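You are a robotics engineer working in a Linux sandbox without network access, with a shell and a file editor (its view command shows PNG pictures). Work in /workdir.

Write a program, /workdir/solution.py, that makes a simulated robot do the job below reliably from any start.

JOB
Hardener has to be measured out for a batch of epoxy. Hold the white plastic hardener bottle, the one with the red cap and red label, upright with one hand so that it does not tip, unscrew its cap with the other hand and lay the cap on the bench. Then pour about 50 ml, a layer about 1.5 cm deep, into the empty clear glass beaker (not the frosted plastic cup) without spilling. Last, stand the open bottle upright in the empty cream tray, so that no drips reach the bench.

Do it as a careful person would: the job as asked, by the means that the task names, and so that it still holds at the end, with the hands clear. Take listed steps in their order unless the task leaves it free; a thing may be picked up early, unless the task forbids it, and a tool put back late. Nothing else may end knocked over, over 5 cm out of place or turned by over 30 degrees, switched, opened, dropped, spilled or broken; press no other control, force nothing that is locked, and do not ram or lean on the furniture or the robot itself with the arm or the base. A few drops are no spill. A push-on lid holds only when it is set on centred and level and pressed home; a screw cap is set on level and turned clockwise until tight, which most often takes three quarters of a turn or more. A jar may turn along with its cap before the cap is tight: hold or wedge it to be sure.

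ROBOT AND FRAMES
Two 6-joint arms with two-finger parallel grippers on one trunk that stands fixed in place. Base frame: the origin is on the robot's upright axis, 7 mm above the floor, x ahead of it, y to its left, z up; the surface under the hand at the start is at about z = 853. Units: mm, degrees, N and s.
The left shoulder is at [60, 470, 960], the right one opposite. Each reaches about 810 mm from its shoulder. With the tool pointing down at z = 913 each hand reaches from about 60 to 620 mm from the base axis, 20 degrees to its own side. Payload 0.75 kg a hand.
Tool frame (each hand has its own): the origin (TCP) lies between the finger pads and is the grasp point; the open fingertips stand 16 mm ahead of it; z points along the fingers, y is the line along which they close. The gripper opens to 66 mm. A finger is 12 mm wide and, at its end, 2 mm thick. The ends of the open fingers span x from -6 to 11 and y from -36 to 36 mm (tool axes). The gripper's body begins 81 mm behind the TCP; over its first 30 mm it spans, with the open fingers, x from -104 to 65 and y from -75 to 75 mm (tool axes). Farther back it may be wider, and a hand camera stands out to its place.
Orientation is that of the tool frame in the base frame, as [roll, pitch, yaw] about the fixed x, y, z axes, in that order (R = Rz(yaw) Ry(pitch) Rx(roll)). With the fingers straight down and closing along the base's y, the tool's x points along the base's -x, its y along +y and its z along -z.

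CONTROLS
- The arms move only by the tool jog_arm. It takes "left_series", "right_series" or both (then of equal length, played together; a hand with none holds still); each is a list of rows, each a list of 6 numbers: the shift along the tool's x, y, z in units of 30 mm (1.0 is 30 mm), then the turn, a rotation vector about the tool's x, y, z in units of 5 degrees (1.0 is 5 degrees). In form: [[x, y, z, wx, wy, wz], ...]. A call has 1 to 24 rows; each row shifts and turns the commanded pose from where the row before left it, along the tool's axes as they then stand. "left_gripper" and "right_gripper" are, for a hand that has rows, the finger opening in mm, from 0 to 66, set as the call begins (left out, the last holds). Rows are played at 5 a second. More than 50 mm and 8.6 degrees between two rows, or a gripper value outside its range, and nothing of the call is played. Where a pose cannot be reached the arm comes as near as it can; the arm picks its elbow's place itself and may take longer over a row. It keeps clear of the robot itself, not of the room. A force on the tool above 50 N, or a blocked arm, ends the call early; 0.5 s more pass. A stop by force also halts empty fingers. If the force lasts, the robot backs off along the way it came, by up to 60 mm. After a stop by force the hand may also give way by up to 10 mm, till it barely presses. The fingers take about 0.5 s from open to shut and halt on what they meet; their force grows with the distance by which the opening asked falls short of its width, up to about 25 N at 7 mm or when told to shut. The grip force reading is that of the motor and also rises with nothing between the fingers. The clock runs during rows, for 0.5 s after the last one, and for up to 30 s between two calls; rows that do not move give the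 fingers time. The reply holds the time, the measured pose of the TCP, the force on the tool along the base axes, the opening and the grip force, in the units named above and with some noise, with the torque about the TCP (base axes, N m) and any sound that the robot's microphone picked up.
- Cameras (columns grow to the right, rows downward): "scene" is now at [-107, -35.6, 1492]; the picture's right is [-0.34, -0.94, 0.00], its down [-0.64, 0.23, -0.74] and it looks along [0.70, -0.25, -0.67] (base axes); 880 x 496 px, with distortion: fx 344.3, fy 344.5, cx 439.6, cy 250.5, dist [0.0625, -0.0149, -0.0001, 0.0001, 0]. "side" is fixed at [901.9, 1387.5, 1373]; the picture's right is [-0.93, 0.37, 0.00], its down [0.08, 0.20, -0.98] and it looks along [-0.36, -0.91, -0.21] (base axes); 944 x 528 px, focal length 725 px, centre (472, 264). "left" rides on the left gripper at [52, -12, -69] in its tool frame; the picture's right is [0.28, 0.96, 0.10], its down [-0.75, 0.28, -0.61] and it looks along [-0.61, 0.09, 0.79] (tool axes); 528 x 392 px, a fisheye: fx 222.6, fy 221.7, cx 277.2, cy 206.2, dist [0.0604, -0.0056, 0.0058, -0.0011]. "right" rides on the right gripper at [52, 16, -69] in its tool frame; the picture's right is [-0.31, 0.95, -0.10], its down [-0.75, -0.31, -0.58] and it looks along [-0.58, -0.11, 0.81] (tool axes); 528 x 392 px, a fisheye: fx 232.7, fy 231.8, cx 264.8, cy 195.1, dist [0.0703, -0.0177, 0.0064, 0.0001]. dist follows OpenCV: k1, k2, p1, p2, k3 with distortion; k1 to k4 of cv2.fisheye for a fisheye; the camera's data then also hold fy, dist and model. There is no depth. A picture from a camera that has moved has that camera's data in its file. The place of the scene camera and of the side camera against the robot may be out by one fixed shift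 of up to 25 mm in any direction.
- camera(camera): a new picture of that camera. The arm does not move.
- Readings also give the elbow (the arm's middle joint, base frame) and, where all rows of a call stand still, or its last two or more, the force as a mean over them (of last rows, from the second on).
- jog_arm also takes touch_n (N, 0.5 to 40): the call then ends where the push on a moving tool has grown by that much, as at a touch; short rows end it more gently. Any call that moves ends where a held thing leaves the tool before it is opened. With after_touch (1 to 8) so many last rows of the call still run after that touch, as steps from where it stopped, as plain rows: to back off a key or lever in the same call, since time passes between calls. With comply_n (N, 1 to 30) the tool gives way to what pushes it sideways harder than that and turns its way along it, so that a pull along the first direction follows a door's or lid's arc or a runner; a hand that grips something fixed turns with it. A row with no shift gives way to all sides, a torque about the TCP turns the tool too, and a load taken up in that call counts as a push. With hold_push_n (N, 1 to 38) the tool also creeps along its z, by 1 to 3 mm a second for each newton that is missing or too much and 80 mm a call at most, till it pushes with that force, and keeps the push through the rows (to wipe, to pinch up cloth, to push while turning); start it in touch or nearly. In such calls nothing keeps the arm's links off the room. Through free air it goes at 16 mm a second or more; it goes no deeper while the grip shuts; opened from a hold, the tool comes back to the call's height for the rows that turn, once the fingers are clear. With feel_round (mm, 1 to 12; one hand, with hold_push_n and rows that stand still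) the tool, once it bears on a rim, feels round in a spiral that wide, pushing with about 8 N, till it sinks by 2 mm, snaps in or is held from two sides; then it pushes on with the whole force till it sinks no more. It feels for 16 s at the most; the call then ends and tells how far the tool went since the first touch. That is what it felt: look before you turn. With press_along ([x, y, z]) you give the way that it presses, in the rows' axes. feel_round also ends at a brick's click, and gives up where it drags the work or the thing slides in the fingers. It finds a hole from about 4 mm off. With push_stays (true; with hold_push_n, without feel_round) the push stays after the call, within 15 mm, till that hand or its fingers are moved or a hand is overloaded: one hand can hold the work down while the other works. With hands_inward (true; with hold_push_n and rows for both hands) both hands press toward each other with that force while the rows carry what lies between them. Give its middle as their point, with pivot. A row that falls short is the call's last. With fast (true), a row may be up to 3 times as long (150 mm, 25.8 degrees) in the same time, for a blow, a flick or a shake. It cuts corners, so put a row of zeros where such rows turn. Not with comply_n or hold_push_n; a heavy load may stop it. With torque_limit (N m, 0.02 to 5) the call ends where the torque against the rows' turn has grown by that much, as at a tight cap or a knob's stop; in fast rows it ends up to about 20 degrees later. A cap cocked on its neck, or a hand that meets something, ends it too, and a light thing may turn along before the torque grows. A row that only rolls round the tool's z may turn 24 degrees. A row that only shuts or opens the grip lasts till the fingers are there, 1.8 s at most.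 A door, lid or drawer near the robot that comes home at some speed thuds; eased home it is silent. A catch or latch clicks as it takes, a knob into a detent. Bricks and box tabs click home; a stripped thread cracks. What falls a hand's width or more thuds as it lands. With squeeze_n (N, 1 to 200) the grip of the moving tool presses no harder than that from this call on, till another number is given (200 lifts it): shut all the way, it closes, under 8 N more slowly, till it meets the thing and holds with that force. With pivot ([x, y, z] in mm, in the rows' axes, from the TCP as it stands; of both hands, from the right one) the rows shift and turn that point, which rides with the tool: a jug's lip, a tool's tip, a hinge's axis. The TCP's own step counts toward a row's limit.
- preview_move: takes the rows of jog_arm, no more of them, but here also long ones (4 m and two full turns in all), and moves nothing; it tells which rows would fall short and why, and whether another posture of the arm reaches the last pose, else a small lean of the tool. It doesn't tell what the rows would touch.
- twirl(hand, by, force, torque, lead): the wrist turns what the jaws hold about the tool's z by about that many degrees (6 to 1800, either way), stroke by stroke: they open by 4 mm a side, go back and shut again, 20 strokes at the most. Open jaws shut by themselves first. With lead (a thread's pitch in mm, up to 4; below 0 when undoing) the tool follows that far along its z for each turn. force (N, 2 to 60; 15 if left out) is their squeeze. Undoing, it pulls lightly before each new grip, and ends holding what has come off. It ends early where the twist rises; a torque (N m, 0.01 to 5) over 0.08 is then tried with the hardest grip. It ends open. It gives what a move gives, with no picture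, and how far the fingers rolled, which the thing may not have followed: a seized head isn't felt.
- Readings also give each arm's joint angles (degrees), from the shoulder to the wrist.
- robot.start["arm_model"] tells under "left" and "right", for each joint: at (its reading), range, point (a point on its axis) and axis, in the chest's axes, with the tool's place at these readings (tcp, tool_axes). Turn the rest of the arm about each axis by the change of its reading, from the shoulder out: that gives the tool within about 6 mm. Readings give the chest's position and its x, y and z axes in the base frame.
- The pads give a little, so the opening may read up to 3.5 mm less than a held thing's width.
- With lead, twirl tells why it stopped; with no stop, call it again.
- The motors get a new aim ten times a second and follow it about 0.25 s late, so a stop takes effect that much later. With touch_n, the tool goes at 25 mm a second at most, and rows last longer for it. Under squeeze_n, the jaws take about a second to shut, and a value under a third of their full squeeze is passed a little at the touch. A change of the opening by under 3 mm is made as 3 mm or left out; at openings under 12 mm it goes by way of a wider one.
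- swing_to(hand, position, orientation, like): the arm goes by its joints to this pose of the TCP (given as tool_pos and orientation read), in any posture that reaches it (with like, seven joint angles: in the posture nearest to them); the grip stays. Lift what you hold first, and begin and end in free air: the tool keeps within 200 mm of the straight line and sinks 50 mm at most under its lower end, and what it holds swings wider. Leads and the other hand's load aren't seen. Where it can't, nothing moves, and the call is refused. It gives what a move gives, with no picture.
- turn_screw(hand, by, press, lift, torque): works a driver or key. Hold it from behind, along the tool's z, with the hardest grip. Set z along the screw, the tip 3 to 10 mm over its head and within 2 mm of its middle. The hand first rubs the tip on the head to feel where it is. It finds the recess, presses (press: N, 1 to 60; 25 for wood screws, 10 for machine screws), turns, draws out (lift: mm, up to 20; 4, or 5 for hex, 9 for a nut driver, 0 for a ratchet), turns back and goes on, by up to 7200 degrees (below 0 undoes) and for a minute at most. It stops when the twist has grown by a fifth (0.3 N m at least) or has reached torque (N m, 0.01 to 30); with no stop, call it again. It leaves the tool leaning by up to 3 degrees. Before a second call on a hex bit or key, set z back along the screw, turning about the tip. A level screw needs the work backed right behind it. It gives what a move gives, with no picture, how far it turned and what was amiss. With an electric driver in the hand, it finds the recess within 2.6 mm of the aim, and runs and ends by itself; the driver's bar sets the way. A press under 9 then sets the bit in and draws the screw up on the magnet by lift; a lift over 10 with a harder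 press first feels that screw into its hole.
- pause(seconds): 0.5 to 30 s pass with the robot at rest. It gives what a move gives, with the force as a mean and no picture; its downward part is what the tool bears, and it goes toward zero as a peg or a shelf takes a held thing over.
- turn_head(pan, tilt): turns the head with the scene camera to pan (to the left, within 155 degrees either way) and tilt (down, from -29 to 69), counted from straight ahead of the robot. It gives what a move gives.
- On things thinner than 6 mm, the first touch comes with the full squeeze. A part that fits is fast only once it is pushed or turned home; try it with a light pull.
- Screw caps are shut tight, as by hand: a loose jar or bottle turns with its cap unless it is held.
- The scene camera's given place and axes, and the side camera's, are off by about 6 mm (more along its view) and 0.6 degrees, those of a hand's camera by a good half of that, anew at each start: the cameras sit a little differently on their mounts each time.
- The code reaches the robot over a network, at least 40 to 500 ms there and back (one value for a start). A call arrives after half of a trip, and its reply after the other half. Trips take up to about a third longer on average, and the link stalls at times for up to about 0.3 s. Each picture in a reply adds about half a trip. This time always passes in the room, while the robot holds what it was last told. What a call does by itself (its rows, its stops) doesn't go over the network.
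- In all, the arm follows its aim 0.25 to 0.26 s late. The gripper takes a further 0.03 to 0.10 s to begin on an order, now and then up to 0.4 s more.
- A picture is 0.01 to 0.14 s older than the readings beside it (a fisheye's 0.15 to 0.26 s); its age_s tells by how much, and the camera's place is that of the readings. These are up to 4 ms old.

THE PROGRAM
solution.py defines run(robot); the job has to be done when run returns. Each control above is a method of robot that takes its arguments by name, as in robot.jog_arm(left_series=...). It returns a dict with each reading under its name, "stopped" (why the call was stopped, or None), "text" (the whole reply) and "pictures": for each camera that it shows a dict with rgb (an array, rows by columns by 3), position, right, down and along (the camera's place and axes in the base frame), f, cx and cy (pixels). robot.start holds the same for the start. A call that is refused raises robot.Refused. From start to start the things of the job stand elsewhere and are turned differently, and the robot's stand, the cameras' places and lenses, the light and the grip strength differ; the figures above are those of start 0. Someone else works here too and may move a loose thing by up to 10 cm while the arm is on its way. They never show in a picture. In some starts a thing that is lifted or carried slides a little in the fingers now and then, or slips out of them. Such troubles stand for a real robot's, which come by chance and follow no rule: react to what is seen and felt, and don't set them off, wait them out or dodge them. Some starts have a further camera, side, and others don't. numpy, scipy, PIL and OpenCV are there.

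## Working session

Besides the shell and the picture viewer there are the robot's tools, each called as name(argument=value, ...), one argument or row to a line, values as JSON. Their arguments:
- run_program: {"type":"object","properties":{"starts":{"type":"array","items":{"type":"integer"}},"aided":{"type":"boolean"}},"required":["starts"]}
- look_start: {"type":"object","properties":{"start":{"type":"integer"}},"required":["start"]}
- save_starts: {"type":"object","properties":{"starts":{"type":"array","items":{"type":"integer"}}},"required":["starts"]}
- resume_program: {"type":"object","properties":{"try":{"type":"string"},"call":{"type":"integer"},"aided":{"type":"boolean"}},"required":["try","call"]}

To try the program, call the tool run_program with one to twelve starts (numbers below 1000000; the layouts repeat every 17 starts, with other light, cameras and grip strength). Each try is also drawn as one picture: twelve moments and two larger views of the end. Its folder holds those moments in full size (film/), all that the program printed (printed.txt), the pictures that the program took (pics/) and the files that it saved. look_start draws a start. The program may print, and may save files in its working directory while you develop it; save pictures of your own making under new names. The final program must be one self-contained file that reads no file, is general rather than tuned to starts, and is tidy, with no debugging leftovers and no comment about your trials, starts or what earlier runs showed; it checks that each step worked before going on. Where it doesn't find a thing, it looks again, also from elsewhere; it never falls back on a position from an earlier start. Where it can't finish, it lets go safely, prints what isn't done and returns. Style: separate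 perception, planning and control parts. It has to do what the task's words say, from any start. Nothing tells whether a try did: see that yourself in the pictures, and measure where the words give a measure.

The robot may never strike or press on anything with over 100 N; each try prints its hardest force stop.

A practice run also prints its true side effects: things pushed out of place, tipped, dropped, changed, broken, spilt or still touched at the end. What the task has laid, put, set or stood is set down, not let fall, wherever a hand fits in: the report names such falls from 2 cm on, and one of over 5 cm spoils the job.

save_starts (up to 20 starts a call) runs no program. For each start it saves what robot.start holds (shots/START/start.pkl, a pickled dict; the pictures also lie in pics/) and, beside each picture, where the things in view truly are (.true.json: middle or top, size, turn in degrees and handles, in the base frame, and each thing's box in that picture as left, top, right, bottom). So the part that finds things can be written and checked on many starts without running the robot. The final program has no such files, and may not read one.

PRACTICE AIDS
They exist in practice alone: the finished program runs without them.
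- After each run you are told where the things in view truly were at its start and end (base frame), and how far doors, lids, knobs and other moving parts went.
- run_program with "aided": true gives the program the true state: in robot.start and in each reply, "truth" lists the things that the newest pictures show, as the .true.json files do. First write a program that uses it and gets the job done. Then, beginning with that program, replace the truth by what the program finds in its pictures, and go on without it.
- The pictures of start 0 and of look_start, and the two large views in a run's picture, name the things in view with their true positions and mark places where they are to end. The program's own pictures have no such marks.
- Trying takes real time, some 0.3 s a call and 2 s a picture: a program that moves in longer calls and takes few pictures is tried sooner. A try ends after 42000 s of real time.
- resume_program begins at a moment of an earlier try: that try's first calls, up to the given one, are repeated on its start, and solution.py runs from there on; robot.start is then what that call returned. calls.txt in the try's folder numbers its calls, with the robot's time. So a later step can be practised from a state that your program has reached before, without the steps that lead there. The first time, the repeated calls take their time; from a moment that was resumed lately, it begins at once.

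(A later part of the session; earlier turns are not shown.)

```bash
cd /workdir/dev; cat p30_plan.py
```

```text
# ======================================================================================
# Planning
# ======================================================================================

PARKED = {"left": Pose([250, 400, 1130], hand_axes(-55, 75)), "right": Pose([250, -400, 1130], hand_axes(55, 75))}
GRIP_HEIGHT, GRIP_DIP = 82.0, 10.0
APPROACH = ((85, 140), (85, 5), (55, 0), (25, 0), (0, 0))  # (back, up) on the way to the grip on the bottle
RETREAT = ((20, 25), (40, 85), (70, 150))
STROKE = 90.0         # of the hand that unscrews
CAP_LIFT = 36.0       # takes the cap clear of the neck
STATION_RISE = 75.0   # the bottle comes to the beaker this far above where it pours
DRY_RISE = 22.0       # and stays this far above it until the lower finger has swung clear of the rim
DRY_TILT, AIM_TILT, LAST_TILT = 50.0, 65.0, 103.0
TRAY_HOVER = 45.0
WATCH_RISE = 150.0
OVERHEAD = 185.0      # a hand that points down is clear of the bottle at this height


def body_grip(place, heading):
    """The hand on the body of a bottle that stands at a place."""
    return Pose(place + GRIP_HEIGHT * UP + 3 * level(heading), hand_axes(heading, GRIP_DIP))


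def drawn_back(pose, back, up):
    return pose.shifted(up * UP - back * level(bearing(pose.z)))


def cap_grip(place, heading, dip=90.0):
    """The hand on the cap of a bottle that stands at a place."""
    axes = hand_axes(heading, dip)
    return Pose(place + (CAP_SEAT + CAP_HEIGHT / 2) * UP - 8 * axes[:, 2], axes)


def backed_off(pose, distance):
    return pose.shifted(-distance * pose.z)


def rolled(pose, angle):
    return pose @ Pose(axes=turn([0, 0, angle]))


def standing(held, place, axes):
    """The pose of a hand, near the given axes, that has what it holds upright at a place."""
    axes = turn_between(axes @ held.z, UP) @ axes
    return Pose(place - axes @ held.place, axes)


def pouring_station(held, beaker, axes):
    """The pose from which a mere roll of the hand brings the bottle's lip over the beaker, the fingers clear of its rim."""
    bottle = rolled(Pose(axes=axes), 85) @ held
    stream = bottle.outward((BOTTLE_HEIGHT + 9) * UP) + MOUTH_RADIUS * unit(bottle.z * bottle.z[2] - UP)
    station = Pose(beaker + (BEAKER_HEIGHT + 38) * UP - stream, axes)
    rim = np.insert(beaker + circle(BEAKER_HEIGHT, BEAKER_RADIUS), 3, 3.0, axis=1)
    while min(gaps_between(rolled(station, tilt).carry(HAND_BALLS), rim).min() for tilt in (AIM_TILT, 75, 85)) < 10:
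        station = station.shifted(UP)
    return station


@cache
def capacities():
    """Tilts, and how much the bottle keeps at each."""
    inside = np.mgrid[-29:29:0.2, -29:30:2, 3:BOTTLE_HEIGHT:2.5].reshape(3, -1).T
    heights, radii = np.transpose(BOTTLE_PROFILE + ((BOTTLE_HEIGHT, MOUTH_RADIUS),))
    inside = inside[np.hypot(*inside.T[:2]) < np.interp(inside[:, 2], heights, radii - BOTTLE_WALL)]
    x, _, z = (inside - [MOUTH_RADIUS - BOTTLE_WALL, 0, BOTTLE_HEIGHT]).T
    return np.sort(np.degrees(np.arctan2(-z, -x))), np.arange(len(x), 0, -1) / 1000


def tilt_step(tilt, amount):
    """The further tilt that lets an amount out of a bottle that is about to run."""
    tilts, kept = capacities()
    return float(np.interp(amount - np.interp(tilt, tilts, kept), -kept, tilts) - tilt)


def shortfall(value, wanted, scale):
    return float(np.sum(np.square(np.clip(wanted - value, 0, None) / scale)))


def cheapest(options, what):
    """The best of (cost, plan) options."""
    cost, plan = min(options, key=lambda option: option[0], default=(np.inf, None))
    dbg('  plan', what, round(cost, 1))
    if cost == np.inf:
        raise Trouble(f"there is no free way {what}")
    return plan


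class Planner:
    """Chooses places, grips and ways that the arms reach with ease and that keep them clear of everything."""

    def __init__(self, bench, left, right):
        self.bench, self.left, self.right = bench, left, right

    def strains(self, arm, poses, load=NO_BALLS, others=NO_BALLS, sights=NO_BALLS, twist=0.0):
        """How badly each of a sequence of poses suits an arm. The load is in the tool frame."""
        costs = []
        for pose in poses:
            joints = arm.joints_for(pose, twist)
            if joints is None:
                return np.array([np.inf])
            twist, own = joints[3], arm.balls(joints)
            balls = np.vstack([own, pose.carry(load)])
            gaps = np.minimum(self.bench.gaps(balls), gaps_between(balls, others))
            if gaps.min() < -12:
                return np.array([np.inf])
            costs.append(shortfall(gaps, 28, 9) + shortfall(gaps.min(), 8, 2)
                         + shortfall(gaps_between(own, sights).min(), 0, 12)
                         + shortfall(joints[2] - arm.kinematics.crook, 48, 8) + shortfall(abs(joints[4]), 20, 7)
                         + shortfall(abs(joints[:, None] - arm.kinematics.limits), 10, 3))
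        return np.array(costs)

    def outward(self, arm, place):
        return bearing(place - arm.kinematics.shoulder)

    def free_places(self, near, room):
        """Places with that much bare wood around them, the nearest first."""
        places = near * [1, 1, 0] + self.bench.height * UP + grid(360, 20)
        places = places[self.bench.room(places) > room]
        return places[np.argsort(np.linalg.norm(places - near, axis=1))]

    def route(self, arm, goal, others=NO_BALLS, onward=()):
        """The cost and the corners of the best way to carry a thing: up, across, perhaps by a bend, and down."""
        def raised(pose, height):
            return pose.shifted(max(0.0, self.bench.height + height - (pose @ arm.held).place[2]) * UP)

        start, load = arm.pose, arm.held.carry(arm.load.balls)
        best, across = (np.inf, None), level(bearing(goal.place - start.place) + 90)
        ways = product((30, 75, 125, 175), (30, 75, 125, 175), (0, -90, 90), (0.5, 0.1, 0.9))
        for effort, (first, last, bend, share) in sorted(((w[0] + w[1] + abs(w[2])) / 100 + abs(w[3] - 0.5), w) for w in ways):
            if effort > best[0]:
                break
            begin, end = raised(start, first), raised(goal, last)
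            middle = Pose((begin.place + end.place) / 2 + bend * across, between(begin, end, share).axes)
            corners = [start, begin, middle, end, goal]
            way = through(corners, 40)
            cost = effort + self.strains(arm, [*way, *onward], load, others, twist=arm.joints[3])[:len(way)].sum() / 4
            best = min(best, (cost, corners), key=lambda option: option[0])
        return best

    def hold_options(self, place):
        for swerve in range(-40, 41, 10):
            grip = body_grip(place, self.outward(self.left, place) + swerve)
            poses = [drawn_back(grip, *step) for step in APPROACH[:2] + ((0, 0), (0, 30))]
            yield self.strains(self.left, poses).max() + (swerve / 30) ** 2, grip

    def unscrew_options(self, place, others):
        for swerve in range(-150, 61, 30):
            grip = cap_grip(place, self.outward(self.right, place) + swerve)
            poses = [backed_off(grip, CAP_LIFT)] + [rolled(grip, -share * STROKE) for share in (0, 0.5, 1)]
            yield self.strains(self.right, poses, others=others).max() + ((swerve + 45) / 150) ** 2, grip

    def workplace(self):
        """Where both hands can work on the bottle: where it stands, unless another place is clearly better."""
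        here, options = self.bench.bottle.pose.place, [(np.inf, None)]
        for place in [here, *self.free_places(here, 64)]:
            effort = 0 if place is here else 4 + np.linalg.norm(place - here) / 100
            if effort > min(cost for cost, _ in options):
                break
            above = backed_off(cap_grip(place, self.outward(self.right, place)), CAP_LIFT)
            effort += self.strains(self.right, [above]).max()
            if effort < np.inf:
                options.append((effort + min(cost for cost, _ in self.hold_options(place)), place))
        return cheapest(options, "to work on the bottle")

    def hold(self):
        return cheapest(self.hold_options(self.bench.bottle.pose.place), "to hold the bottle")

    def unscrewing(self):
        return cheapest(self.unscrew_options(self.bench.bottle.pose.place, self.left.balls()), "to the cap")

    def fetching(self, place):
        """The grip on the cap that takes the closed bottle to a place, and the pose that sets it down there."""
        here, options = self.bench.bottle.pose.place, []
        for dip, swerve in product(range(90, 39, -10), (0, -25, 25)):
            grips = [cap_grip(spot, self.outward(self.right, spot) + swerve, dip) for spot in (here, place)]
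            poses = [pose for grip in grips for pose in (backed_off(grip, CAP_LIFT), grip, grip.shifted(30 * UP))]
            options.append((self.strains(self.right, poses).max() + (90 - dip) / 15 + abs(swerve) / 25, grips))
        return cheapest(options, "to move the bottle")

    def retrieving(self):
        """The grip on the cap where it lies on the bench."""
        place = self.bench.cap.pose.place - (CAP_SEAT - 3) * UP
        others, options = self.bench.bottle.pose.carry(BOTTLE_BALLS), []
        for swerve in range(-150, 151, 30):
            grip = cap_grip(place, self.outward(self.right, place) + swerve)
            options.append((self.strains(self.right, [*self.ascent(grip), grip], others=others).max() + abs(swerve) / 150, grip))
        return cheapest(options, "to pick up the cap")

    def ascent(self, pose):
        """The corners of the right hand's way up from among the things."""
        clear = backed_off(pose, CAP_LIFT)
        clear = clear.shifted(max(0.0, self.bench.height + OVERHEAD - clear.place[2]) * UP)
        return clear, clear.shifted(45 * UP - 50 * level(self.outward(self.right, clear.place)))

    def resting(self, arm, hover=0.0):
        """The way to (or above) a free place for what a hand carries, where it hides neither the beaker nor the tray."""
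        bench, options = self.bench, [(np.inf, None)]
        here, beaker = bench.below(arm.load_pose).place, bench.beaker.pose.place
        others = np.vstack([(self.right if arm is self.left else self.left).balls(),
                            bench.bottle.pose.carry(BOTTLE_BALLS) if bench.bottle.pose else NO_BALLS])
        sights = self.sight_lines([*beaker, 90], [*bench.tray.pose.place, 120]) if arm is self.left else NO_BALLS
        for place in self.free_places(here, 45):
            effort = np.linalg.norm(place - here) / 100
            if effort > min(cost for cost, _ in options):
                break
            effort += shortfall(bench.room(place), 75, 12) + shortfall(np.linalg.norm(place - beaker), 240, 60)
            for swerve in (0, -25, 25) if arm is self.left else (0, -45, -90):
                heading = self.outward(arm, place) - self.outward(arm, here) + swerve
                goal = standing(arm.held, place, turn([0, 0, heading]) @ arm.pose.axes)
                poses = [goal.shifted(height * UP) for height in (170, 85, 0)]
                strain = self.strains(arm, poses, others=others + [0, 0, 0, 12], sights=sights).max()
                options.append((effort + abs(swerve) / 200 + strain, goal))
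        goal = cheapest(options, f"to put the {arm.load.name} down")
        return cheapest([self.route(arm, goal.shifted(hover * UP), others)], f"to carry the {arm.load.name}")

    def sight_lines(self, *targets, eye=None):
        """Balls along the lines from an eye, by default the head camera, to (x, y, z, radius) targets."""
        return np.vstack([np.linspace(target, [*(self.bench.eye if eye is None else eye), 0], 30)[1:18] for target in targets])

    def pouring(self):
        """The way of the bottle to the beaker, and the pose from which the other hand's camera watches the level."""
        arm, held, beaker, options = self.left, self.left.held, self.bench.beaker.pose.place, []
        load = held.carry(BOTTLE_BALLS)
        sights = self.sight_lines([*beaker + BEAKER_HEIGHT * UP, 30], [*beaker + (BEAKER_HEIGHT + 60) * UP, 25])
        for swerve in range(-60, 61, 10):
            axes = standing(held, beaker, hand_axes(self.outward(arm, beaker) + swerve, GRIP_DIP)).axes
            station = pouring_station(held, beaker, axes)
            poses = [rolled(station.shifted(rise * UP), tilt) for rise, tilt in (
                (STATION_RISE, 0), (STATION_RISE, DRY_TILT), (DRY_RISE, DRY_TILT), (0, AIM_TILT), (0, 80), (0, LAST_TILT))]
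            options.append((self.strains(arm, poses, load).mean() + self.strains(arm, poses[:4], sights=sights).mean() * 2, poses))
        routes = []
        for cost, poses in sorted(options, key=lambda option: option[0])[:4]:
            effort, corners = self.route(arm, poses[0], onward=poses)
            routes.append((cost + effort, (corners, poses)))
        corners, poses = cheapest(routes, "to the beaker")
        others = np.vstack([pose.carry(np.vstack([HAND_BALLS, load])) for pose in poses])
        options = []
        for swerve, dip, distance in product(range(-60, 61, 15), (40, 50, 60), (110, 140, 180)):
            heading = self.outward(self.right, beaker) + swerve
            watch = Pose(beaker + 48 * UP - distance * level(heading), hand_axes(heading, dip))
            poses = [watch.shifted(share * WATCH_RISE * UP) for share in (1, 0.5, 0)]
            cost = self.strains(self.right, poses, others=others).max() + self.strains(self.right, [watch], sights=sights).max()
            cost += shortfall(self.bench.room(beaker - 85 * level(heading)), 20, 10)
            options.append((cost + distance / 25 + abs(swerve) / 60 + abs(dip - 50) / 15, watch))
        return corners, cheapest(options, "to watch the beaker")

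    def tray_route(self):
        """The way of the bottle to just above its place in the tray."""
        arm, held, options = self.left, self.left.held, []
        for x, y, swerve in product((-30, -15, 0, 15, 30), (-9, 0, 9), range(-60, 61, 10)):
            place = self.bench.tray.pose.outward([x, y, TRAY_FLOOR])
            grip = standing(held, place, hand_axes(self.outward(arm, place) + swerve, GRIP_DIP))
            hover = grip.shifted(TRAY_HOVER * UP)
            cost = self.strains(arm, [hover, grip], held.carry(BOTTLE_BALLS[2:])).max()
            retreat = [drawn_back(grip, *step) for step in RETREAT]
            options.append((cost + self.strains(arm, retreat).mean() + (x / 20) ** 2 + (y / 5) ** 2, hover))
        routes = []
        for cost, hover in sorted(options, key=lambda option: option[0])[:6]:
            effort, corners = self.route(arm, hover)
            routes.append((cost + effort, corners))
        return cheapest(routes, "to the tray")

    def lookout(self, corners):
        """A pose of the right hand, clear of the bottle's way, from which its camera shows the tray."""
        tray, options = self.bench.tray.pose.place, []
        hand = np.vstack([HAND_BALLS, self.left.held.carry(BOTTLE_BALLS)])
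        others = np.vstack([pose.carry(hand + [0, 0, 0, 30]) for pose in [corners[0], *through(corners, 60)]])
        sights = self.sight_lines([*tray + GRIP_HEIGHT * UP, 80])
        for swerve, distance in product(range(-60, 61, 20), range(200, 500, 40)):
            heading = self.outward(self.right, tray) + swerve
            pose = Pose(tray + (OVERHEAD + 45) * UP - distance * level(heading), hand_axes(heading, 75))
            clearness = gaps_between(corners[-1].carry(HAND_BALLS), self.sight_lines([*tray, 50], eye=pose.place))
            cost = self.strains(self.right, [pose], others=others, sights=sights).max() + shortfall(clearness, 0, 30)
            options.append((cost + distance / 50 + abs(swerve) / 60, pose))
        return cheapest(options, "to watch the tray")
```

```bash
cd /workdir/dev; cat p50_control.py
```

```text
# ======================================================================================
# Control
# ======================================================================================

STILL = [0.0] * 6


class Rig:
    """The robot with its newest readings."""

    def __init__(self, robot):
        self.robot, self.readings = robot, robot.start

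    @property
    def time(self):
        return self.readings["time_s"]

    def do(self, control, **arguments):
        try:
            self.readings = getattr(self.robot, control)(**arguments)
        except self.robot.Refused as refusal:
            raise Trouble(f"{control} was refused: {refusal}") from refusal
        return self.readings

    def picture(self, camera):
        return self.robot.camera(camera=camera)["pictures"][camera]


class Arm:
    """One arm, driven in the frame in which the things are located.

    The hand does not lie where the motors report it. Its camera tells the errors: an offset for each
    joint, a shift of the whole arm, and a small remainder that holds near the place of the last look.
    """

    def __init__(self, rig, hand, span):
        self.rig, self.hand = rig, hand
        self.span = span  # the width of what this hand grips
        self.kinematics = Kinematics(rig.robot.start, hand)
        self.errors = np.zeros(9)
        self.doubt = np.diag([0.8, 1.0, 1.5, 3.0, 3.0, 3.0, 12.0, 12.0, 12.0])  # rows of likely errors
        self.remainder = Pose()
        self.mount = Pose()  # from the camera's stated seat on the hand to its true one
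        self.aim = self.reading
        self.sag = np.zeros(6)    # the lag of each joint beyond the expected one
        self.sense = np.zeros(6)  # the way in which each joint turned last
        self.load = self.held = None  # the thing in the hand, and its pose in the tool frame

    def read(self, name):
        return self.rig.readings[f"{self.hand}_{name}"]

    @property
    def reading(self):
        return Pose(self.read("tool_pos"), Rotation.from_euler("xyz", self.read("orientation"), degrees=True).as_matrix())

    @property
    def joints(self):
        coarse = np.array(self.read("joint angles"))[Kinematics.USED] * self.kinematics.signs
        fine = self.kinematics.joints(self.reading, coarse[3])
        return fine if fine is not None and abs(fine - coarse).max() < 3 else coarse

    @property
    def pose(self):
        return self.remainder @ self.pose_with(self.errors)

    @property
    def load_pose(self):
        return self.pose @ self.held

    @property
    def holds(self):
        return self.span - 9 < self.read("gripper_width") < self.span + 2

    @property
    def carries(self):
        return bool(self.load and not self.load.pose)

    def distance(self, pose):
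        return float(np.linalg.norm(self.pose.place - pose.place))

    def pose_with(self, errors):
        return self.kinematics.pose(self.joints + errors[:6]).shifted(errors[6:])

    def joints_for(self, pose, twist=0.0):
        joints = self.kinematics.joints((self.remainder.inverse() @ pose).shifted(-self.errors[6:]), twist)
        return None if joints is None else joints - self.errors[:6]

    def balls(self, joints=None):
        balls = self.kinematics.balls((self.joints if joints is None else joints) + self.errors[:6])
        return (self.remainder @ Pose(self.errors[6:])).carry(balls)

    # ---- Seeing

    def calibrate_camera(self):
        """Find the camera's true seat from the open fingers in its picture. Tells if they showed well."""
        view = View(self.rig.picture(self.hand), self.reading.inverse())
        fit = fit_pose([view], finger_outline, Pose(), np.diag([3.5] * 3 + [0.3] * 3), view.pose.place, 4)
        if fit.support > 0.55:
            self.mount = fit.pose.inverse()
        return fit.support > 0.55

    def look(self, tool=None):
        return View(self.rig.picture(self.hand), (tool or self.pose) @ self.mount @ self.reading.inverse())

    def freedom(self, slack):
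        """The shifts and turns of the tool that its likely errors cause, and some slack (mm) beyond them."""
        tool = self.pose_with(self.errors)
        moved = [self.pose_with(self.errors + 0.01 * row) for row in self.doubt]
        rows = [100 * np.r_[m.place - tool.place, turn_vector(m.axes @ tool.axes.T)] for m in moved]
        return np.vstack([rows, slack * np.diag([1.0] * 3 + [0.3] * 3)])

    def learn(self, fit, tool, limit):
        """Take a fit as telling that the tool is at a pose, unless it is weak or moves the tool beyond a limit."""
        dbg('  learn', self.hand, round(fit.support, 2), 'moved', tool.place - self.pose.place, turn_vector(tool.axes @ self.pose.axes.T), 'chi', round(np.linalg.norm(fit.steps), 1))
        if fit.support < WEAK_SUPPORT or self.distance(tool) > limit:
            return False
        self.errors = self.errors + fit.steps[:9] @ self.doubt
        self.doubt = np.linalg.cholesky(fit.covariance[:9, :9]).T @ self.doubt
        self.remainder = tool @ self.pose_with(self.errors).inverse()
        return True

    def register(self, things, limit):
        """Look at things that stand at known places, and learn from it where the hand is."""
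        tool = self.pose_with(self.errors)
        fit = fit_pose([self.look(tool)], together(things), Pose(), -self.freedom(2), tool.place, 4)
        return self.learn(fit, fit.pose.inverse() @ tool, limit)

    def observe(self, views, limit):
        """Learn where the hand is from how other cameras show what it holds."""
        tool = self.pose_with(self.errors)
        fit = fit_pose(views, self.load.shape, tool @ self.held, self.freedom(7), tool.place, 4)
        return self.learn(fit, fit.pose @ self.held.inverse(), limit)

    def inspect(self):
        """See with the hand's own camera how the load lies in the fingers. Tells if it shows there."""
        view = self.look(Pose())
        slides = (np.diag([4.0, 0.7, 2.5, 0, 2.0, 1.0]), np.diag([10.0, 0.7, 6.0, 0, 7.0, 1.0]))
        fit = max((fit_pose([view], self.load.shape, self.held, slide, np.zeros(3), 3) for slide in slides),
                  key=lambda fit: fit.support)
        dbg('  inspect', self.load.name, round(fit.support, 2), 'tcp in thing', fit.pose.inverse().place, 'axis', fit.pose.z * 57.3, 'slid', fit.pose.inverse().place - self.held.inverse().place, round(angle_between(fit.pose.z, self.held.z), 1))
        if fit.support > WEAK_SUPPORT:
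            self.held = fit.pose
        return fit.support > WEAK_SUPPORT

    # ---- Moving

    def jog(self, rows, **options):
        """Play rows. Tells why they were stopped, if they were."""
        return self.rig.do("jog_arm", **{f"{self.hand}_series": rows}, **options)["stopped"]

    def grip(self, opening, squeeze=200):
        self.jog([STILL] * 4, **{f"{self.hand}_gripper": float(opening)}, squeeze_n=squeeze)

    def aim_for(self, joints, sense):
        """The pose to ask for so that the joints come to rest at these angles, against weight and friction."""
        elbow, wrist, tool = self.kinematics.links(joints)
        lever = np.dot([0.6, 0.6, 0.4], [elbow, wrist, tool.place] - self.kinematics.shoulder) @ level(joints[0]) / 1050
        droop = np.array([0, 2.4 * lever, 0.45, 0, 0.1, 0])
        play = np.array([0.13, 0.47 + 1.18 * lever, 0.45, 0.15, 0.22, 0.2])
        return self.kinematics.pose(joints - droop + sense * play + self.sag)

    def expect_no_stop(self, stopped):
        if stopped:
            self.aim = self.reading
            raise Trouble(f"the {self.hand} hand was stopped: {stopped}")

    def roll(self, angle, pace):
        """Turn the last joint alone, by pace degrees a row."""
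        count = int(np.clip(np.ceil(abs(angle) / pace), 1, 24))
        stopped = self.jog([[0, 0, 0, 0, 0, angle / count / 5]] * count)
        self.aim = rolled(self.aim, angle)
        self.sense[5] = np.sign(angle)
        self.expect_no_stop(stopped)

    def reach(self, pose, twist=0.0):
        joints = self.joints_for(pose, twist)
        if joints is None:
            raise Trouble(f"the {self.hand} arm cannot reach {np.round(pose.place)}")
        return joints

    def swing(self, goal):
        """Go by the joints, through free air."""
        joints, self.sag = self.reach(goal), np.zeros(6)
        sense = np.sign(joints - self.joints)
        aim = self.aim_for(joints, sense)
        stopped = self.rig.do("swing_to", hand=self.hand, position=aim.place.tolist(),
                              orientation=Rotation.from_matrix(aim.axes).as_euler("xyz", degrees=True).tolist(),
                              like=np.insert(joints * self.kinematics.signs, 2, 0).tolist())["stopped"]
        self.aim, self.sense = aim, sense
        self.expect_no_stop(stopped)

    def follow(self, path, learn=True):
        """Lead the tool through poses, one a row, with each joint's lag allowed for. Tells why it stopped early."""
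        joints, rows, aim, sense, travel = self.joints, [], self.aim, self.sense, np.zeros(6)
        for pose in path:
            following = self.reach(pose, joints[3])
            step = following - joints
            travel = np.where(step * travel > 0, travel + step, step)
            sense = np.where(abs(travel) > 0.08, np.sign(travel), sense)
            self.sag = self.sag * np.exp(-abs(step) / 25)
            joints, last, aim = following, aim, self.aim_for(following, sense)
            rows += rows_between(last, aim)
        rows.append(STILL)
        for first in range(0, len(rows), 24):
            stopped = self.jog(rows[first:first + 24])
            if stopped:
                self.aim = self.reading
                return stopped
        self.aim, self.sense = aim, sense
        dbg('SAG', self.hand, int(learn), len(rows), *np.round([*self.joints, *(self.kinematics.joints(aim, joints[3]) - self.joints), *sense, *travel, self.read('gripper_width'), *(self.pose.place - path[-1].place)], 2))
        if learn:
            self.sag = np.clip(self.sag + joints - self.joints, -3, 3)
        return None

    def move(self, *corners, pace=20.0, learn=True):
        self.expect_no_stop(self.follow(through([self.pose, *corners], pace), learn))

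    def settle(self, goal, pace=10.0, tolerance=1.5):
        for _ in range(4):
            self.move(goal, pace=pace)
            if self.distance(goal) < tolerance:
                break
        dbg('  settle', self.hand, _, self.pose.place - goal.place, turn_vector(self.pose.axes @ goal.axes.T), 'q', self.joints)

    def set_down(self, place):
        """Lower the load onto a place, upright and in short steps, until it bears on the surface."""
        goal = standing(self.held, place, self.pose.axes)
        self.settle(goal.shifted(26 * UP), tolerance=3)
        self.move(goal.shifted(12 * UP), pace=5)
        for height in np.arange(9, -20, -2.5):
            aim = goal.shifted(height * UP)
            stopped = self.follow([aim], learn=False)
            dbg('     down', height, self.pose.place - aim.place, self.read('force'))
            if stopped or self.pose.place[2] - aim.place[2] > 4:
                self.follow([self.pose], learn=False)
                return
        raise Trouble(f"the {self.hand} hand met no surface")


def rows_between(start, end):
    rows = []
    for pose in straight(start, end, 33):
        step = start.inverse() @ pose
        rows.append(np.r_[step.place / 30, turn_vector(step.axes) / 5].tolist())
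        start = pose
    return rows
```

```bash
cd /workdir/dev; cat p60_job.py
```

```text
# ======================================================================================
# The job
# ======================================================================================

HEAD_VIEWS = ((0, 48), (22, 52), (-22, 52), (0, 62))  # (pan, tilt)
WANTED_DEPTH = 15.0
TILT_BACK = 6.0  # ends the flow
ATTEMPTS = 8


class Job:
    """The steps of the job. After a setback the hands back off, look again and go on from what is done."""

    def __init__(self, robot):
        self.rig, self.bench = Rig(robot), Bench()
        self.left, self.right = Arm(self.rig, "left", 2 * BOTTLE_RADIUS), Arm(self.rig, "right", 2 * CAP_RADIUS)
        self.arms = self.left, self.right
        self.planner = Planner(self.bench, *self.arms)
        self.depth = 0.0  # of the hardener in the beaker
        self.opened = self.cap_laid = self.in_tray = False

    @property
    def poured(self):
        return self.depth > WANTED_DEPTH - 1.6

    # ---- Looking

    def look(self, arm=None):
        """The view of a hand's camera, or else of the head's."""
        view = arm.look() if arm else View(self.rig.picture("scene"))
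        return self.bench.relate(view, np.vstack([other.balls() for other in self.arms if other is not arm]))

    def loads(self):
        return np.vstack([NO_BALLS] + [arm.load_pose.carry(arm.load.balls) for arm in self.arms if arm.carries])

    def track(self, view, things):
        """Tells if any of the things has moved."""
        view.hidden |= view.cover_balls(self.loads(), 6)
        return max(self.bench.track(view, thing) for thing in things) > 10

    def chart(self, view):
        self.bench.chart(view, view.cover_balls(np.vstack([self.left.balls(), self.right.balls(), self.loads()]), 35))

    def head_views(self):
        for pan, tilt in HEAD_VIEWS:
            self.rig.do("turn_head", pan=pan, tilt=tilt)
            yield self.look()

    def other_views(self, thing):
        if self.right.distance(thing.pose) < 450 and not self.right.load:
            yield self.look(self.right)
        yield from self.head_views()

    def survey(self):
        """Find the things, and learn where the hands are in relation to them."""
        for arm in self.arms:
            calibrated = arm.calibrate_camera()
            arm.swing(PARKED[arm.hand])
            if not calibrated:
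                arm.calibrate_camera()
        for view in self.head_views():
            if self.bench.discover(view):
                self.chart(view)
                for arm in self.arms:
                    arm.register(self.bench.things, 60)
                return
        raise Trouble("the bottle, the beaker and the tray are not all to be seen")

    def review(self, needed=None):
        """Look at everything again, from elsewhere too if the needed thing does not show. Tells if anything moved."""
        view = self.look()
        changed = self.track(view, self.bench.things)
        if needed and not needed.seen:
            for other in self.other_views(needed):
                changed |= self.track(other, [needed])
                if needed.seen:
                    break
            else:
                raise Trouble(f"the {needed.name} is not to be seen")
        self.chart(view)
        return changed

    def expect_no_change(self, needed=None):
        if self.review(needed):
            raise Trouble("something on the bench has been moved")

    def home_in(self, arm, thing, limit):
        if not arm.register([thing], limit):
            raise Trouble(f"the {arm.hand} hand does not see the {thing.name} where it was")

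    def locate_bottle(self):
        """See how the bottle lies in the left hand, and from two other sides where it is."""
        arm, balls = self.left, np.vstack([self.left.balls(), self.right.balls()])
        arm.inspect()
        views = [view.hide_before(arm.pose.place, balls) for view in (View(self.rig.picture("scene")), self.right.look())]
        if not arm.observe(views, 35):
            raise Trouble("the bottle does not show where the left hand should have it")

    # ---- Handling

    def pinch(self, arm):
        arm.grip(0)
        if not arm.holds:
            raise Trouble(f"the {arm.hand} hand has missed its grip")

    def grasp(self, arm, thing):
        arm.grip(0, squeeze=6)
        self.pinch(arm)
        arm.load, arm.held = thing, arm.pose.inverse() @ thing.pose
        arm.inspect()
        dbg('held', arm.read('gripper_width'), *truth())

    def carry(self, arm, corners):
        """Take the load along a way, and see how it lies in the fingers then."""
        arm.load.pose = None
        arm.move(corners[1], pace=8)
        arm.move(*corners[2:], pace=14)
        if not arm.holds:
            raise Trouble(f"the {arm.load.name} has slipped out")
        arm.inspect()
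        dbg('carried', arm.load_pose.place, arm.pose.place - corners[-1].place, arm.joints, *truth())

    def put_down(self, arm, place):
        thing = arm.load
        arm.set_down(place)
        thing.pose = Pose([*arm.load_pose.place[:2], place[2]])
        dbg('set down', thing.name, thing.pose.place, *truth())
        self.withdraw(arm)
        self.review(thing)
        dbg('left', thing.name, thing.pose.place, *truth())

    def deliver(self, arm, corners):
        place = (corners[-1] @ arm.held).place
        self.carry(arm, corners[:-1])
        self.expect_no_change()
        self.put_down(arm, place)

    def withdraw(self, arm):
        """Let go, and park the hand."""
        arm.load = arm.held = None
        if arm.distance(PARKED[arm.hand]) > 50:
            arm.grip(OPEN)
            if arm.pose.place[2] < self.bench.height + OVERHEAD + 15:
                way = [drawn_back(arm.pose, *step) for step in RETREAT] if arm is self.left else self.planner.ascent(arm.pose)
                arm.move(*way, pace=10)
            arm.swing(PARKED[arm.hand])

    # ---- Opening

    def reach_cap(self, thing, grip):
        """Bring the open fingers down around the cap, steering by the thing that it is on, or by itself."""
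        arm = self.right
        hover, above = self.planner.ascent(grip)
        arm.swing(above)
        self.expect_no_change()
        arm.register(self.bench.things, 35)
        for pose, limit in ((hover, 20), (backed_off(grip, 20), 10), (grip, 8)):
            arm.settle(pose)
            self.home_in(arm, thing, limit)
        if arm.distance(grip) > 1.5:
            arm.settle(grip)

    def fetch_bottle(self):
        """Take the closed bottle by its cap to where both hands reach it, unless it stands there."""
        arm, bottle, place = self.right, self.bench.bottle, self.planner.workplace()
        if np.linalg.norm(place - bottle.pose.place) > 1:
            dbg('relocate', bottle.pose.place, place)
            grip, goal = self.planner.fetching(place)
            self.reach_cap(bottle, grip)
            self.grasp(arm, bottle)
            self.deliver(arm, cheapest([self.planner.route(arm, standing(arm.held, place, goal.axes))], "to carry the bottle"))

    def hold_bottle(self):
        arm, bottle, grip = self.left, self.bench.bottle, self.planner.hold()
        above, *stops, _ = (drawn_back(grip, *step) for step in APPROACH)
        arm.swing(Pose(drawn_back(above, 60, 10).place, hand_axes(bearing(grip.z), 50)))
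        arm.register(self.bench.things, 35)
        arm.swing(above)
        for pose, limit in zip(stops, (22, 10, 8)):
            self.expect_no_change()
            arm.settle(pose, tolerance=limit / 6)
            self.home_in(arm, bottle, limit)
        arm.settle(stops[-1])
        arm.move(grip, pace=8)
        self.home_in(arm, bottle, 8)
        if arm.distance(grip) > 2.5:
            arm.settle(grip, tolerance=2.5)
        self.grasp(arm, bottle)

    def mark_opened(self, opened):
        self.opened = opened
        self.bench.bottle.shape = partial(bottle_outline, capped=not opened)

    def unscrew(self):
        arm = self.right
        self.reach_cap(self.bench.bottle, self.planner.unscrewing())
        for stroke in range(6):
            if stroke:
                arm.grip(2 * CAP_RADIUS + 12)
                arm.roll(STROKE, 22.5)
            self.pinch(arm)
            arm.roll(-STROKE, 15)
            dbg('  stroke', arm.read('gripper_width'), *truth())
        seat, foot = arm.pose, self.left.load_pose
        arm.load, arm.held = self.bench.cap, seat.inverse() @ Pose(seat.place - (CAP_HEIGHT - 2) * UP)
        self.mark_opened(True)
        arm.move(seat.shifted(CAP_LIFT * UP), pace=4, learn=False)
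        self.left.inspect()
        dbg('lift', arm.pose.place - seat.place, self.left.load_pose.place - foot.place, arm.read('gripper_width'), *truth())
        if not arm.holds or (arm.pose.place - seat.place - self.left.load_pose.place + foot.place)[2] < CAP_LIFT / 2:
            arm.move(seat, pace=5, learn=False)
            arm.grip(OPEN)
            raise Trouble("the cap has not come off")
        arm.settle(seat.shifted(CAP_LIFT * UP), tolerance=4)

    def lay_cap(self):
        arm, cap = self.right, self.bench.cap
        if not arm.load:
            self.cap_laid = True  # a cap that has slipped out stays where it lies if it cannot be picked up
            self.review(cap)
            self.reach_cap(cap, self.planner.retrieving())
            self.grasp(arm, cap)
            self.cap_laid = False
        self.deliver(arm, self.planner.resting(arm))
        self.cap_laid = True

    # ---- Pouring

    def keep_watch(self, watch):
        """Bring the right hand's camera down beside the beaker."""
        arm = self.right
        arm.swing(watch.shifted(WATCH_RISE * UP))
        for rise in (WATCH_RISE / 2, 0):
            self.expect_no_change(self.bench.beaker)
            arm.register(self.bench.things, 20)
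            arm.settle(watch.shifted(rise * UP), pace=15, tolerance=4)
        self.expect_no_change(self.bench.beaker)
        arm.register([self.bench.beaker], 8)

    def aim_mouth(self, axes, tilt, rise):
        """Put the hand where the lip will be over the beaker, as the cameras show the two."""
        arm, beaker = self.left, self.bench.beaker
        for _ in range(5):
            self.locate_bottle()
            goal = rolled(pouring_station(arm.held, beaker.pose.place, axes), tilt).shifted(rise * UP)
            dbg('aim', arm.pose.place - goal.place, 'rel', arm.load_pose.outward(74 * UP) - beaker.pose.place, *truth())
            if arm.distance(goal) < 4 + rise / 4:
                return
            arm.settle(goal, pace=8, tolerance=2.5)
            self.expect_no_change(beaker)
        raise Trouble("the bottle's mouth does not come to rest over the beaker")

    def dose(self, gauge, tilt):
        """Tilt the bottle by sips, each when the last has run out, until the layer is deep enough. Tells the tilt."""
        history, sipped = [], -np.inf
        while tilt < LAST_TILT and len(history) < 150:
            now, self.depth = self.rig.time, gauge.read(self.right.look())
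            then, earlier = next(((t, d) for t, d in reversed(history) if t < now - 1.0), (now - 1.0, self.depth))
            history.append((now, self.depth))
            rise, missing = max(0.0, self.depth - earlier) / (now - then), WANTED_DEPTH - self.depth
            dbg('   dose', now, round(tilt, 1), round(self.left.joints[5], 2), round(self.depth, 2), round(rise, 2))
            if missing - 0.7 * rise < 0.8:
                break
            if self.depth and (now - sipped < 1.5 or missing < 7 * rise):
                self.rig.do("pause", seconds=0.5)
                continue
            if not self.depth:
                self.expect_no_change(self.bench.beaker)
            step = min(tilt_step(tilt, np.clip(missing, 4, 8) if self.depth else 15), 4)
            self.left.roll(step, 2)
            tilt, sipped = tilt + step, self.rig.time
        return tilt

    def pour(self):
        arm = self.left
        self.review()
        corners, watch = self.planner.pouring()
        self.carry(arm, corners)
        self.keep_watch(watch)
        arm.roll(DRY_TILT, 4)
        self.aim_mouth(corners[-1].axes, DRY_TILT, DRY_RISE)
        gauge = Gauge(self.right.look(), self.bench.beaker.pose.place, self.depth)
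        dbg('GAUGE', mark_gauge(self))
        arm.roll(AIM_TILT - DRY_TILT, 2)
        self.aim_mouth(corners[-1].axes, AIM_TILT, 0)
        tilt = AIM_TILT
        for top_up in range(3):
            if top_up:
                arm.roll(TILT_BACK - 1.5, 2)
                tilt += TILT_BACK - 1.5
            try:
                tilt = self.dose(gauge, tilt) - TILT_BACK
            finally:
                arm.roll(-TILT_BACK, 6)
            self.rig.do("pause", seconds=2)
            self.depth = gauge.read(self.right.look())
            dbg('POURED', self.depth, tilt)
            if self.poured:
                break
        self.raise_bottle()
        if not self.poured:
            raise Trouble("too little has run into the beaker")

    def raise_bottle(self):
        """Lift the tilted bottle clear of the beaker and turn it upright, with the other hand out of its way."""
        arm = self.left
        arm.move(rolled(arm.pose.shifted(DRY_RISE * UP), -TILT_BACK), pace=6)
        self.withdraw(self.right)
        arm.move(arm.pose.shifted((STATION_RISE - DRY_RISE) * UP), pace=12)
        arm.roll((bearing(UP @ arm.pose.axes) - bearing(arm.held.z) + 180) % 360 - 180, 5)

    # ---- Putting away

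    def stand_in_tray(self):
        arm, bench = self.left, self.bench
        self.review()
        corners = self.planner.tray_route()
        place = (corners[-1] @ arm.held).place - TRAY_HOVER * UP
        self.right.swing(self.planner.lookout(corners))
        self.right.register(bench.things, 25)
        self.carry(arm, corners)
        self.expect_no_change(bench.tray)
        self.locate_bottle()
        dbg('tray place', bench.tray.pose.inward(place), 'now', bench.tray.pose.inward(arm.load_pose.place), *truth())
        self.put_down(arm, place)
        self.withdraw(self.right)
        if np.any(abs(bench.tray.pose.inward(bench.bottle.pose.place)[:2]) > TRAY_HALF - BOTTLE_RADIUS + 3):
            raise Trouble("the bottle does not stand in the tray")
        self.in_tray = True

    # ---- The whole

    def back_off(self):
        """Free the hands, but for a lifted load that is still on its way, and see how things stand."""
        left, right, bench = self.left, self.right, self.bench
        for arm in self.arms:
            if arm.carries and not arm.holds:
                arm.load.pose = bench.below(arm.load_pose)
        if left.carries and angle_between(left.load_pose.z, UP) > 30:
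            self.raise_bottle()
        for arm in (right, left):
            if not arm.carries:
                self.withdraw(arm)
        view = next(self.head_views())
        self.track(view, bench.things)
        if bench.bottle.pose and bench.bottle.seen and not self.cap_laid and not right.carries and bench.shows_capped(view):
            self.mark_opened(False)
            bench.cap.pose = None
        self.chart(view)
        if right.load is bench.bottle:
            self.deliver(right, self.planner.resting(right))
        if left.carries and not (bench.tray if self.poured else bench.beaker).seen:
            self.carry(left, self.planner.resting(left, BEAKER_HEIGHT + 30))

    def work(self):
        if not self.bench.tray.pose:
            self.survey()
            dbg('#', checkpoint(self), *truth())
        if not self.opened:
            self.fetch_bottle()
            self.hold_bottle()
            self.unscrew()
            dbg('#', checkpoint(self))
        if not self.cap_laid:
            self.lay_cap()
            dbg('#', checkpoint(self))
        if not self.left.load:
            self.review(self.bench.bottle)
            self.hold_bottle()
        if not self.poured:
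            self.pour()
            dbg('#', checkpoint(self))
        self.stand_in_tray()

    def give_up(self):
        self.back_off()
        for arm in self.arms:
            if arm.carries:
                self.deliver(arm, self.planner.resting(arm))

    def report(self):
        steps = {"the cap is not unscrewed": self.opened, "the cap is not seen on the bench": self.cap_laid and self.bench.cap.seen,
                 "the 50 ml are not poured": self.poured, "the bottle does not stand in the tray": self.in_tray}
        undone = [text for text, done in steps.items() if not done]
        print("Not done: " + "; ".join(undone) + "." if undone else "Done.", f"The hardener stands {self.depth:.1f} mm deep.")


def run(robot):
    job = Job(robot)
    dbg('#', restore(job))
    for attempt in range(ATTEMPTS):
        try:
            if attempt:
                job.back_off()
            job.work()
            break
        except Trouble as trouble:
            dbg('SETBACK', len(REC.log), trouble, *truth())
            dbg('#', checkpoint(job, True))
            print("Setback:", trouble)
    else:
        try:
            job.give_up()
        except Trouble as trouble:
            print("The hands could not be cleared:", trouble)
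    job.report()
```

```bash
cd /workdir/dev; cat x_common.py rec.py dv.py ed.py lg ds.py mv.py g7.py; ls ../runs
```

```text
def truth():
    T=REC.truth
    if not T: return []
    out=['| T']
    b=T.get('hardener bottle'); c=T.get('hardener bottle cap'); k=T.get('lab beaker'); y=T.get('finished tray')
    if b: out+=['b',b['centre'],'yaw',b['yaw'],'tilt',b['tilt'],'foot',b['foot_top_z'][0]]
    if c: out+=['cap',c['centre'],c['yaw'],c['tilt']]
    if b and k and b['tilt']>20: out+=['rel',np.array(b['centre'])-[*k['centre'][:2],k['foot_top_z'][0]]+2*level(k['yaw'])]
    if b and y:
        p=Pose([*y['centre'][:2],y['foot_top_z'][0]],turn([0,0,y['yaw']])).inward(b['centre'])-[0,0,74]
        if abs(p).max()<80: out+=['intray',p]
    return out
def _enc(v):
    if isinstance(v,Pose): return ('POSE',v.place,v.axes)
    return v
def _dec(v):
    return Pose(v[1],v[2]) if isinstance(v,tuple) and len(v)==3 and isinstance(v[0],str) and v[0]=='POSE' else v
def _objs(job): b=job.bench; return [job,job.left,job.right,b,b.bottle,b.beaker,b.tray,b.cap]
def checkpoint(job,setback=False):
    import zlib,base64
    st=[{k:_enc(v) for k,v in o.__dict__.items() if not k.startswith('_') and k not in('cells','solid','core') and (v is None or isinstance(v,(Pose,np.ndarray,float,int,bool,np.bool_)))} for o in _objs(job)]
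    for k,a in ((1,job.left),(2,job.right)): st[k]['load']=a.load and a.load.name
    st[0]['setback']=setback
    n=len(REC.log)-1+globals().get('BASE',0)
    open(f'state{n}.py','w').write(f'\nBASE={n}\nSTATE='+repr(base64.b64encode(zlib.compress(pickle.dumps(st))))+'\n')
    return f'STATE {n} t={job.rig.readings["time_s"]}'
def restore(job):
    import zlib,base64
    if 'STATE' in globals():
        for o,s in zip(_objs(job),pickle.loads(zlib.decompress(base64.b64decode(STATE)))):
            for k,v in s.items(): setattr(o,k,_dec(v))
        job.mark_opened(job.opened)
        for a in job.arms: a.load=a.load and getattr(job.bench,a.load)
        if job.setback: job.back_off()
def mark_gauge(job):
    R=job.right; c=R.pose@R.mount@R.reading.inverse(); n=len(REC.log)-1
    pickle.dump(dict(corr=(c.place,c.axes),beaker=job.bench.beaker.pose.place,first=n,depth=job.depth),open(f'gauge{n}.pkl','wb')); return n


# ---- development recorder ----
import builtins, pickle, traceback
_L = open('dev.txt', 'w')
def dbg(*a): builtins.print(*a, file=_L, flush=True)
np.set_printoptions(precision=1, suppress=True, linewidth=200)
class Rec:
    def __init__(s, r): s._r = r; s.start = r.start; s.Refused = r.Refused; s.log = [('start', {}, s.pack(r.start))]; s.truth = {}; s.note(r.start)
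    def pack(s, r):
        r = dict(r); r['pictures'] = {c: dict(p, rgb=cv2.imencode('.png', p['rgb'])[1]) for c, p in r.get('pictures', {}).items()}; return r
    def note(s, r): s.truth.update({t['name']: t for t in r.get('truth') or []})
    def __getattr__(s, name):
        def f(**k):
            r = getattr(s._r, name)(**k); s.log.append((name, k, s.pack(r))); s.note(r)
            if r.get('stopped'): dbg('  STOP', len(s.log) - 1, name, r['stopped'])
            for key in r:
                if 'sound' in key or 'heard' in key: dbg('  SOUND', len(s.log) - 1, r[key])
            return r
        return f
_run = run
def run(robot):
    global REC
    REC = Rec(robot)
    try: _run(REC)
    except BaseException: dbg(traceback.format_exc()); raise
    finally: pickle.dump(REC.log, open('log.pkl', 'wb'))
import sys,glob,pickle,json,os,time
sys.path.insert(0,'/workdir/dev')
for _f in sorted(glob.glob('/workdir/dev/p[0-9][0-9]_*.py')): exec(compile(open(_f).read(),_f,'exec'))
from mont import mont
np.set_printoptions(precision=1,suppress=True,linewidth=200)
def tool(r,h): return Pose(r[h+'_tool_pos'],Rotation.from_euler('xyz',r[h+'_orientation'],degrees=True).as_matrix())
def truth_of(r): return {t['name']:t for t in r['truth']}
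def tpose(t): return Pose([*t['centre'][:2],t['foot_top_z'][0]],turn([0,0,t['yaw']]))
def overlay(view,items,S=2,crop=None,text=None):
    im=cv2.resize(view.rgb.astype(np.uint8)[...,::-1],None,fx=S,fy=S,interpolation=cv2.INTER_CUBIC); allp=[]
    for shape,pose in items:
        P,N,K=place_outline(view,shape,pose); px=(view.project(P)+0.5)*S-0.5; allp.append(px)
        for p,n,k in zip(px,N,K):
            cv2.circle(im,tuple(np.round(p*16).astype(int)),16,[(0,255,0),(255,0,0),(255,0,255),(0,255,255)][k],-1,cv2.LINE_AA,4)
    if crop is not None and len(np.vstack(allp)):
        a=np.vstack(allp); c=(a.min(0)+a.max(0))/2; h=int((a.max(0)-a.min(0)).max()/2+crop*S)
        im=cv2.getRectSubPix(im,(2*h,2*h),(float(c[0]),float(c[1])))
    if text: cv2.putText(im,text,(5,int(im.shape[0]/16)),0,im.shape[0]/600,(0,255,0),max(1,im.shape[0]//350))
    return im
def load(run):
    log=pickle.load(open(glob.glob(f'/workdir/runs/{run}/log.pkl')[-1],'rb'))
    for n,a,r in log:
        for p in r.get('pictures',{}).values(): p['rgb']=cv2.imdecode(p['rgb'],1)
    return log
def all_truth(log):
    T={}
    for n,a,r in log: T.update({t['name']:t for t in r.get('truth') or []})
    return T
dbg=print
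def restore(arms,state):
    for a,s in zip(arms,state):
        for k,v in s.items(): setattr(a,k,Pose(*v) if isinstance(getattr(a,k),Pose) else np.array(v))
def job_at(run,state=None,log=None):
    """A Job with the checkpointed state, no robot."""
    import zlib,base64
    log=log or load(run)
    class Rb: start=log[0][2]
    J=Job(Rb); d=glob.glob(f'/workdir/runs/{run}')[-1]
    ns=sorted(int(f.split('state')[-1][:-3]) for f in glob.glob(d+'/state*.py'))
    n=ns[state] if state is not None and state<5 else state or ns[-1]
    g={}; exec(open(f'{d}/state{n}.py' if n in ns else f'{d}/replay/state{n}.py').read(),g)
    b=J.bench
    for o,s in zip([J,J.left,J.right,b,b.bottle,b.beaker,b.tray,b.cap],pickle.loads(zlib.decompress(base64.b64decode(g['STATE'])))):
        for k,v in s.items(): setattr(o,k,Pose(v[1],v[2]) if isinstance(v,tuple) and len(v)==3 and isinstance(v[0],str) else v)
    J.mark_opened(J.opened)
    for a in J.arms: a.load=a.load and getattr(b,a.load)
    return J,log
def readings_at(log,i):
    return next(r for n,a,r in log[i::-1] if 'left_tool_pos' in r)
def gauge_seq(run,which=-1):
    d=glob.glob(f'/workdir/runs/{run}')[-1]; log=pickle.load(open(d+'/log.pkl','rb'))
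    D=sorted((pickle.load(open(f,'rb')) for f in glob.glob(d+'/gauge*.pkl')),key=lambda D:D['first'])[which]
    idx=[]
    for i in range(D['first'],len(log)):
        n,a,r=log[i]
        if 'right_series' in a or a.get('hand')=='right': break
        if n=='camera' and a['camera']=='right': idx.append(i)
    V=[View(dict(log[i][2]['pictures']['right'],rgb=cv2.imdecode(log[i][2]['pictures']['right']['rgb'],1)),Pose(*D['corr'])) for i in idx]
    return V,D,[(i,readings_at(log,i)['time_s'],-readings_at(log,i)['left_joint angles'][6]) for i in idx]
def unroll(v,foot,k=6,top=30):
    facing=bearing(v.pose.place-foot); X=np.arange(-42,42,1/k); H=np.arange(top,-8,-1/k)
    P=foot+X[:,None]*level(facing+90)+np.sqrt(np.clip(32.5**2-X**2,0,None))[:,None]*level(facing)+H[:,None,None]*UP
    im=cv2.remap(v.rgb,v.project(P).astype(np.float32),None,cv2.INTER_CUBIC); im=np.clip((im/np.median(im)-1)*190+125,0,255).astype(np.uint8)[...,::-1].copy()
    for h in range(-5,top):
        y=int((top-h)*k); cv2.line(im,(42*k,y),(42*k+(12 if h%5==0 else 4),y),(0,255,0) if h else (0,0,255))
    return im
def sub(f,*pairs):
    s=open(f).read()
    for a,b in zip(pairs[::2],pairs[1::2]):
        assert s.count(a)==1,(f,s.count(a),a)
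        s=s.replace(a,b)
    open(f,'w').write(s)
def span(f,first,following,new):
    s=open(f).read(); assert s.count(first)==1,(s.count(first),first)
    i=s.index(first); j=s.index(following,i+len(first)) if following else len(s)
    open(f,'w').write(s[:i]+new+s[j:])
#!/bin/bash
grep -v "track \|search\|  down\|gauge\|^SAG\|  dose\|  settle" /workdir/runs/$1/dev.txt | sed 's/\.0\b//g; s/  */ /g; s/, / /g' | cut -c1-${2:-170}
import sys,glob
for d in sorted(glob.glob(f'/workdir/runs/{sys.argv[1]}/dev.txt')):
    out=[]
    for l in open(d):
        w=l.split()
        if w[:1]==['dose'] and float(w[4])>0: out.append(f'{w[2]}:{float(w[4]):.1f}')
        if w[:1]==['POURED']: out.append(f'[{float(w[1]):.1f}]')
    print(d.split('/')[-2],*out)
from dv import *
for d in sorted(glob.glob(f'/workdir/runs/{sys.argv[1]}/log.pkl')):
    log=pickle.load(open(d,'rb')); last={}
    for i,(n,a,r) in enumerate(log):
        for t in [t for t in r.get('truth') or [] if 'centre' in t]:
            if 'bottle' in t['name'] and min(readings_at(log,k)[h+'_gripper_width'] for h in('left','right') for k in (i,max(0,i-1)))<62: last[t['name']]=(i,t); continue
            if t['name'] in last and np.linalg.norm(np.subtract(t['centre'],last[t['name']][1]['centre']))>(3 if 'cap' not in t['name'] else 1e3):
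                j=last[t['name']][0]; print(d.split('/')[-2],t['name'],j,i,n,readings_at(log,i)['time_s'],np.subtract(t['centre'],last[t['name']][1]['centre']),'tilt',t.get('tilt'),'hands',[int(np.linalg.norm(np.subtract(readings_at(log,k)[h+'_tool_pos'],last[t['name']][1]['centre']))) for h in('left','right') for k in (j,i)])
                last[t['name']]=(i,t)
            last[t['name']]=(i,last.get(t['name'],(0,t))[1])
from dv import *
import dv
M=[]; dv.dbg=lambda *a: M.append(a[0].strip()[6:])
V,D,I=gauge_seq(sys.argv[1]); G=Gauge(V[0],D['beaker'],D['depth']); ims=[]; o=[]
sel=eval(sys.argv[2])
for k,(v,i) in enumerate(zip(V,I)):
    M.clear(); d=G.read(v); o.append(f'{k}:{i[2]}={d:.1f}')
    if k in sel:
        im=unroll(v,D['beaker'],4,40); cv2.putText(im,f'{k} {d:.1f} '+(M[1] if len(M)>1 else '').replace('shift','').replace('bottom','b'),(2,12),0,0.45,(0,255,0),1); ims.append(im)
print(*o); mont(ims,5,336,'/tmp/a.png')
003_start4
004_start13
004_start4
004_start8
005_start13
006_start13
007_start13
008_start19
008_start20
008_start21
008_start22
008_start23
008_start24
008_start25
008_start26
008_start27
008_start28
008_start29
008_start30
009_start31
009_start32
009_start33
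009_start34
009_start35
010_start38
010_start44
011_start45
011_start46
011_start47
011_start48
011_start49
011_start50
011_start51
011_start52
012_start46
012_start50
012_start51
012_start52
```

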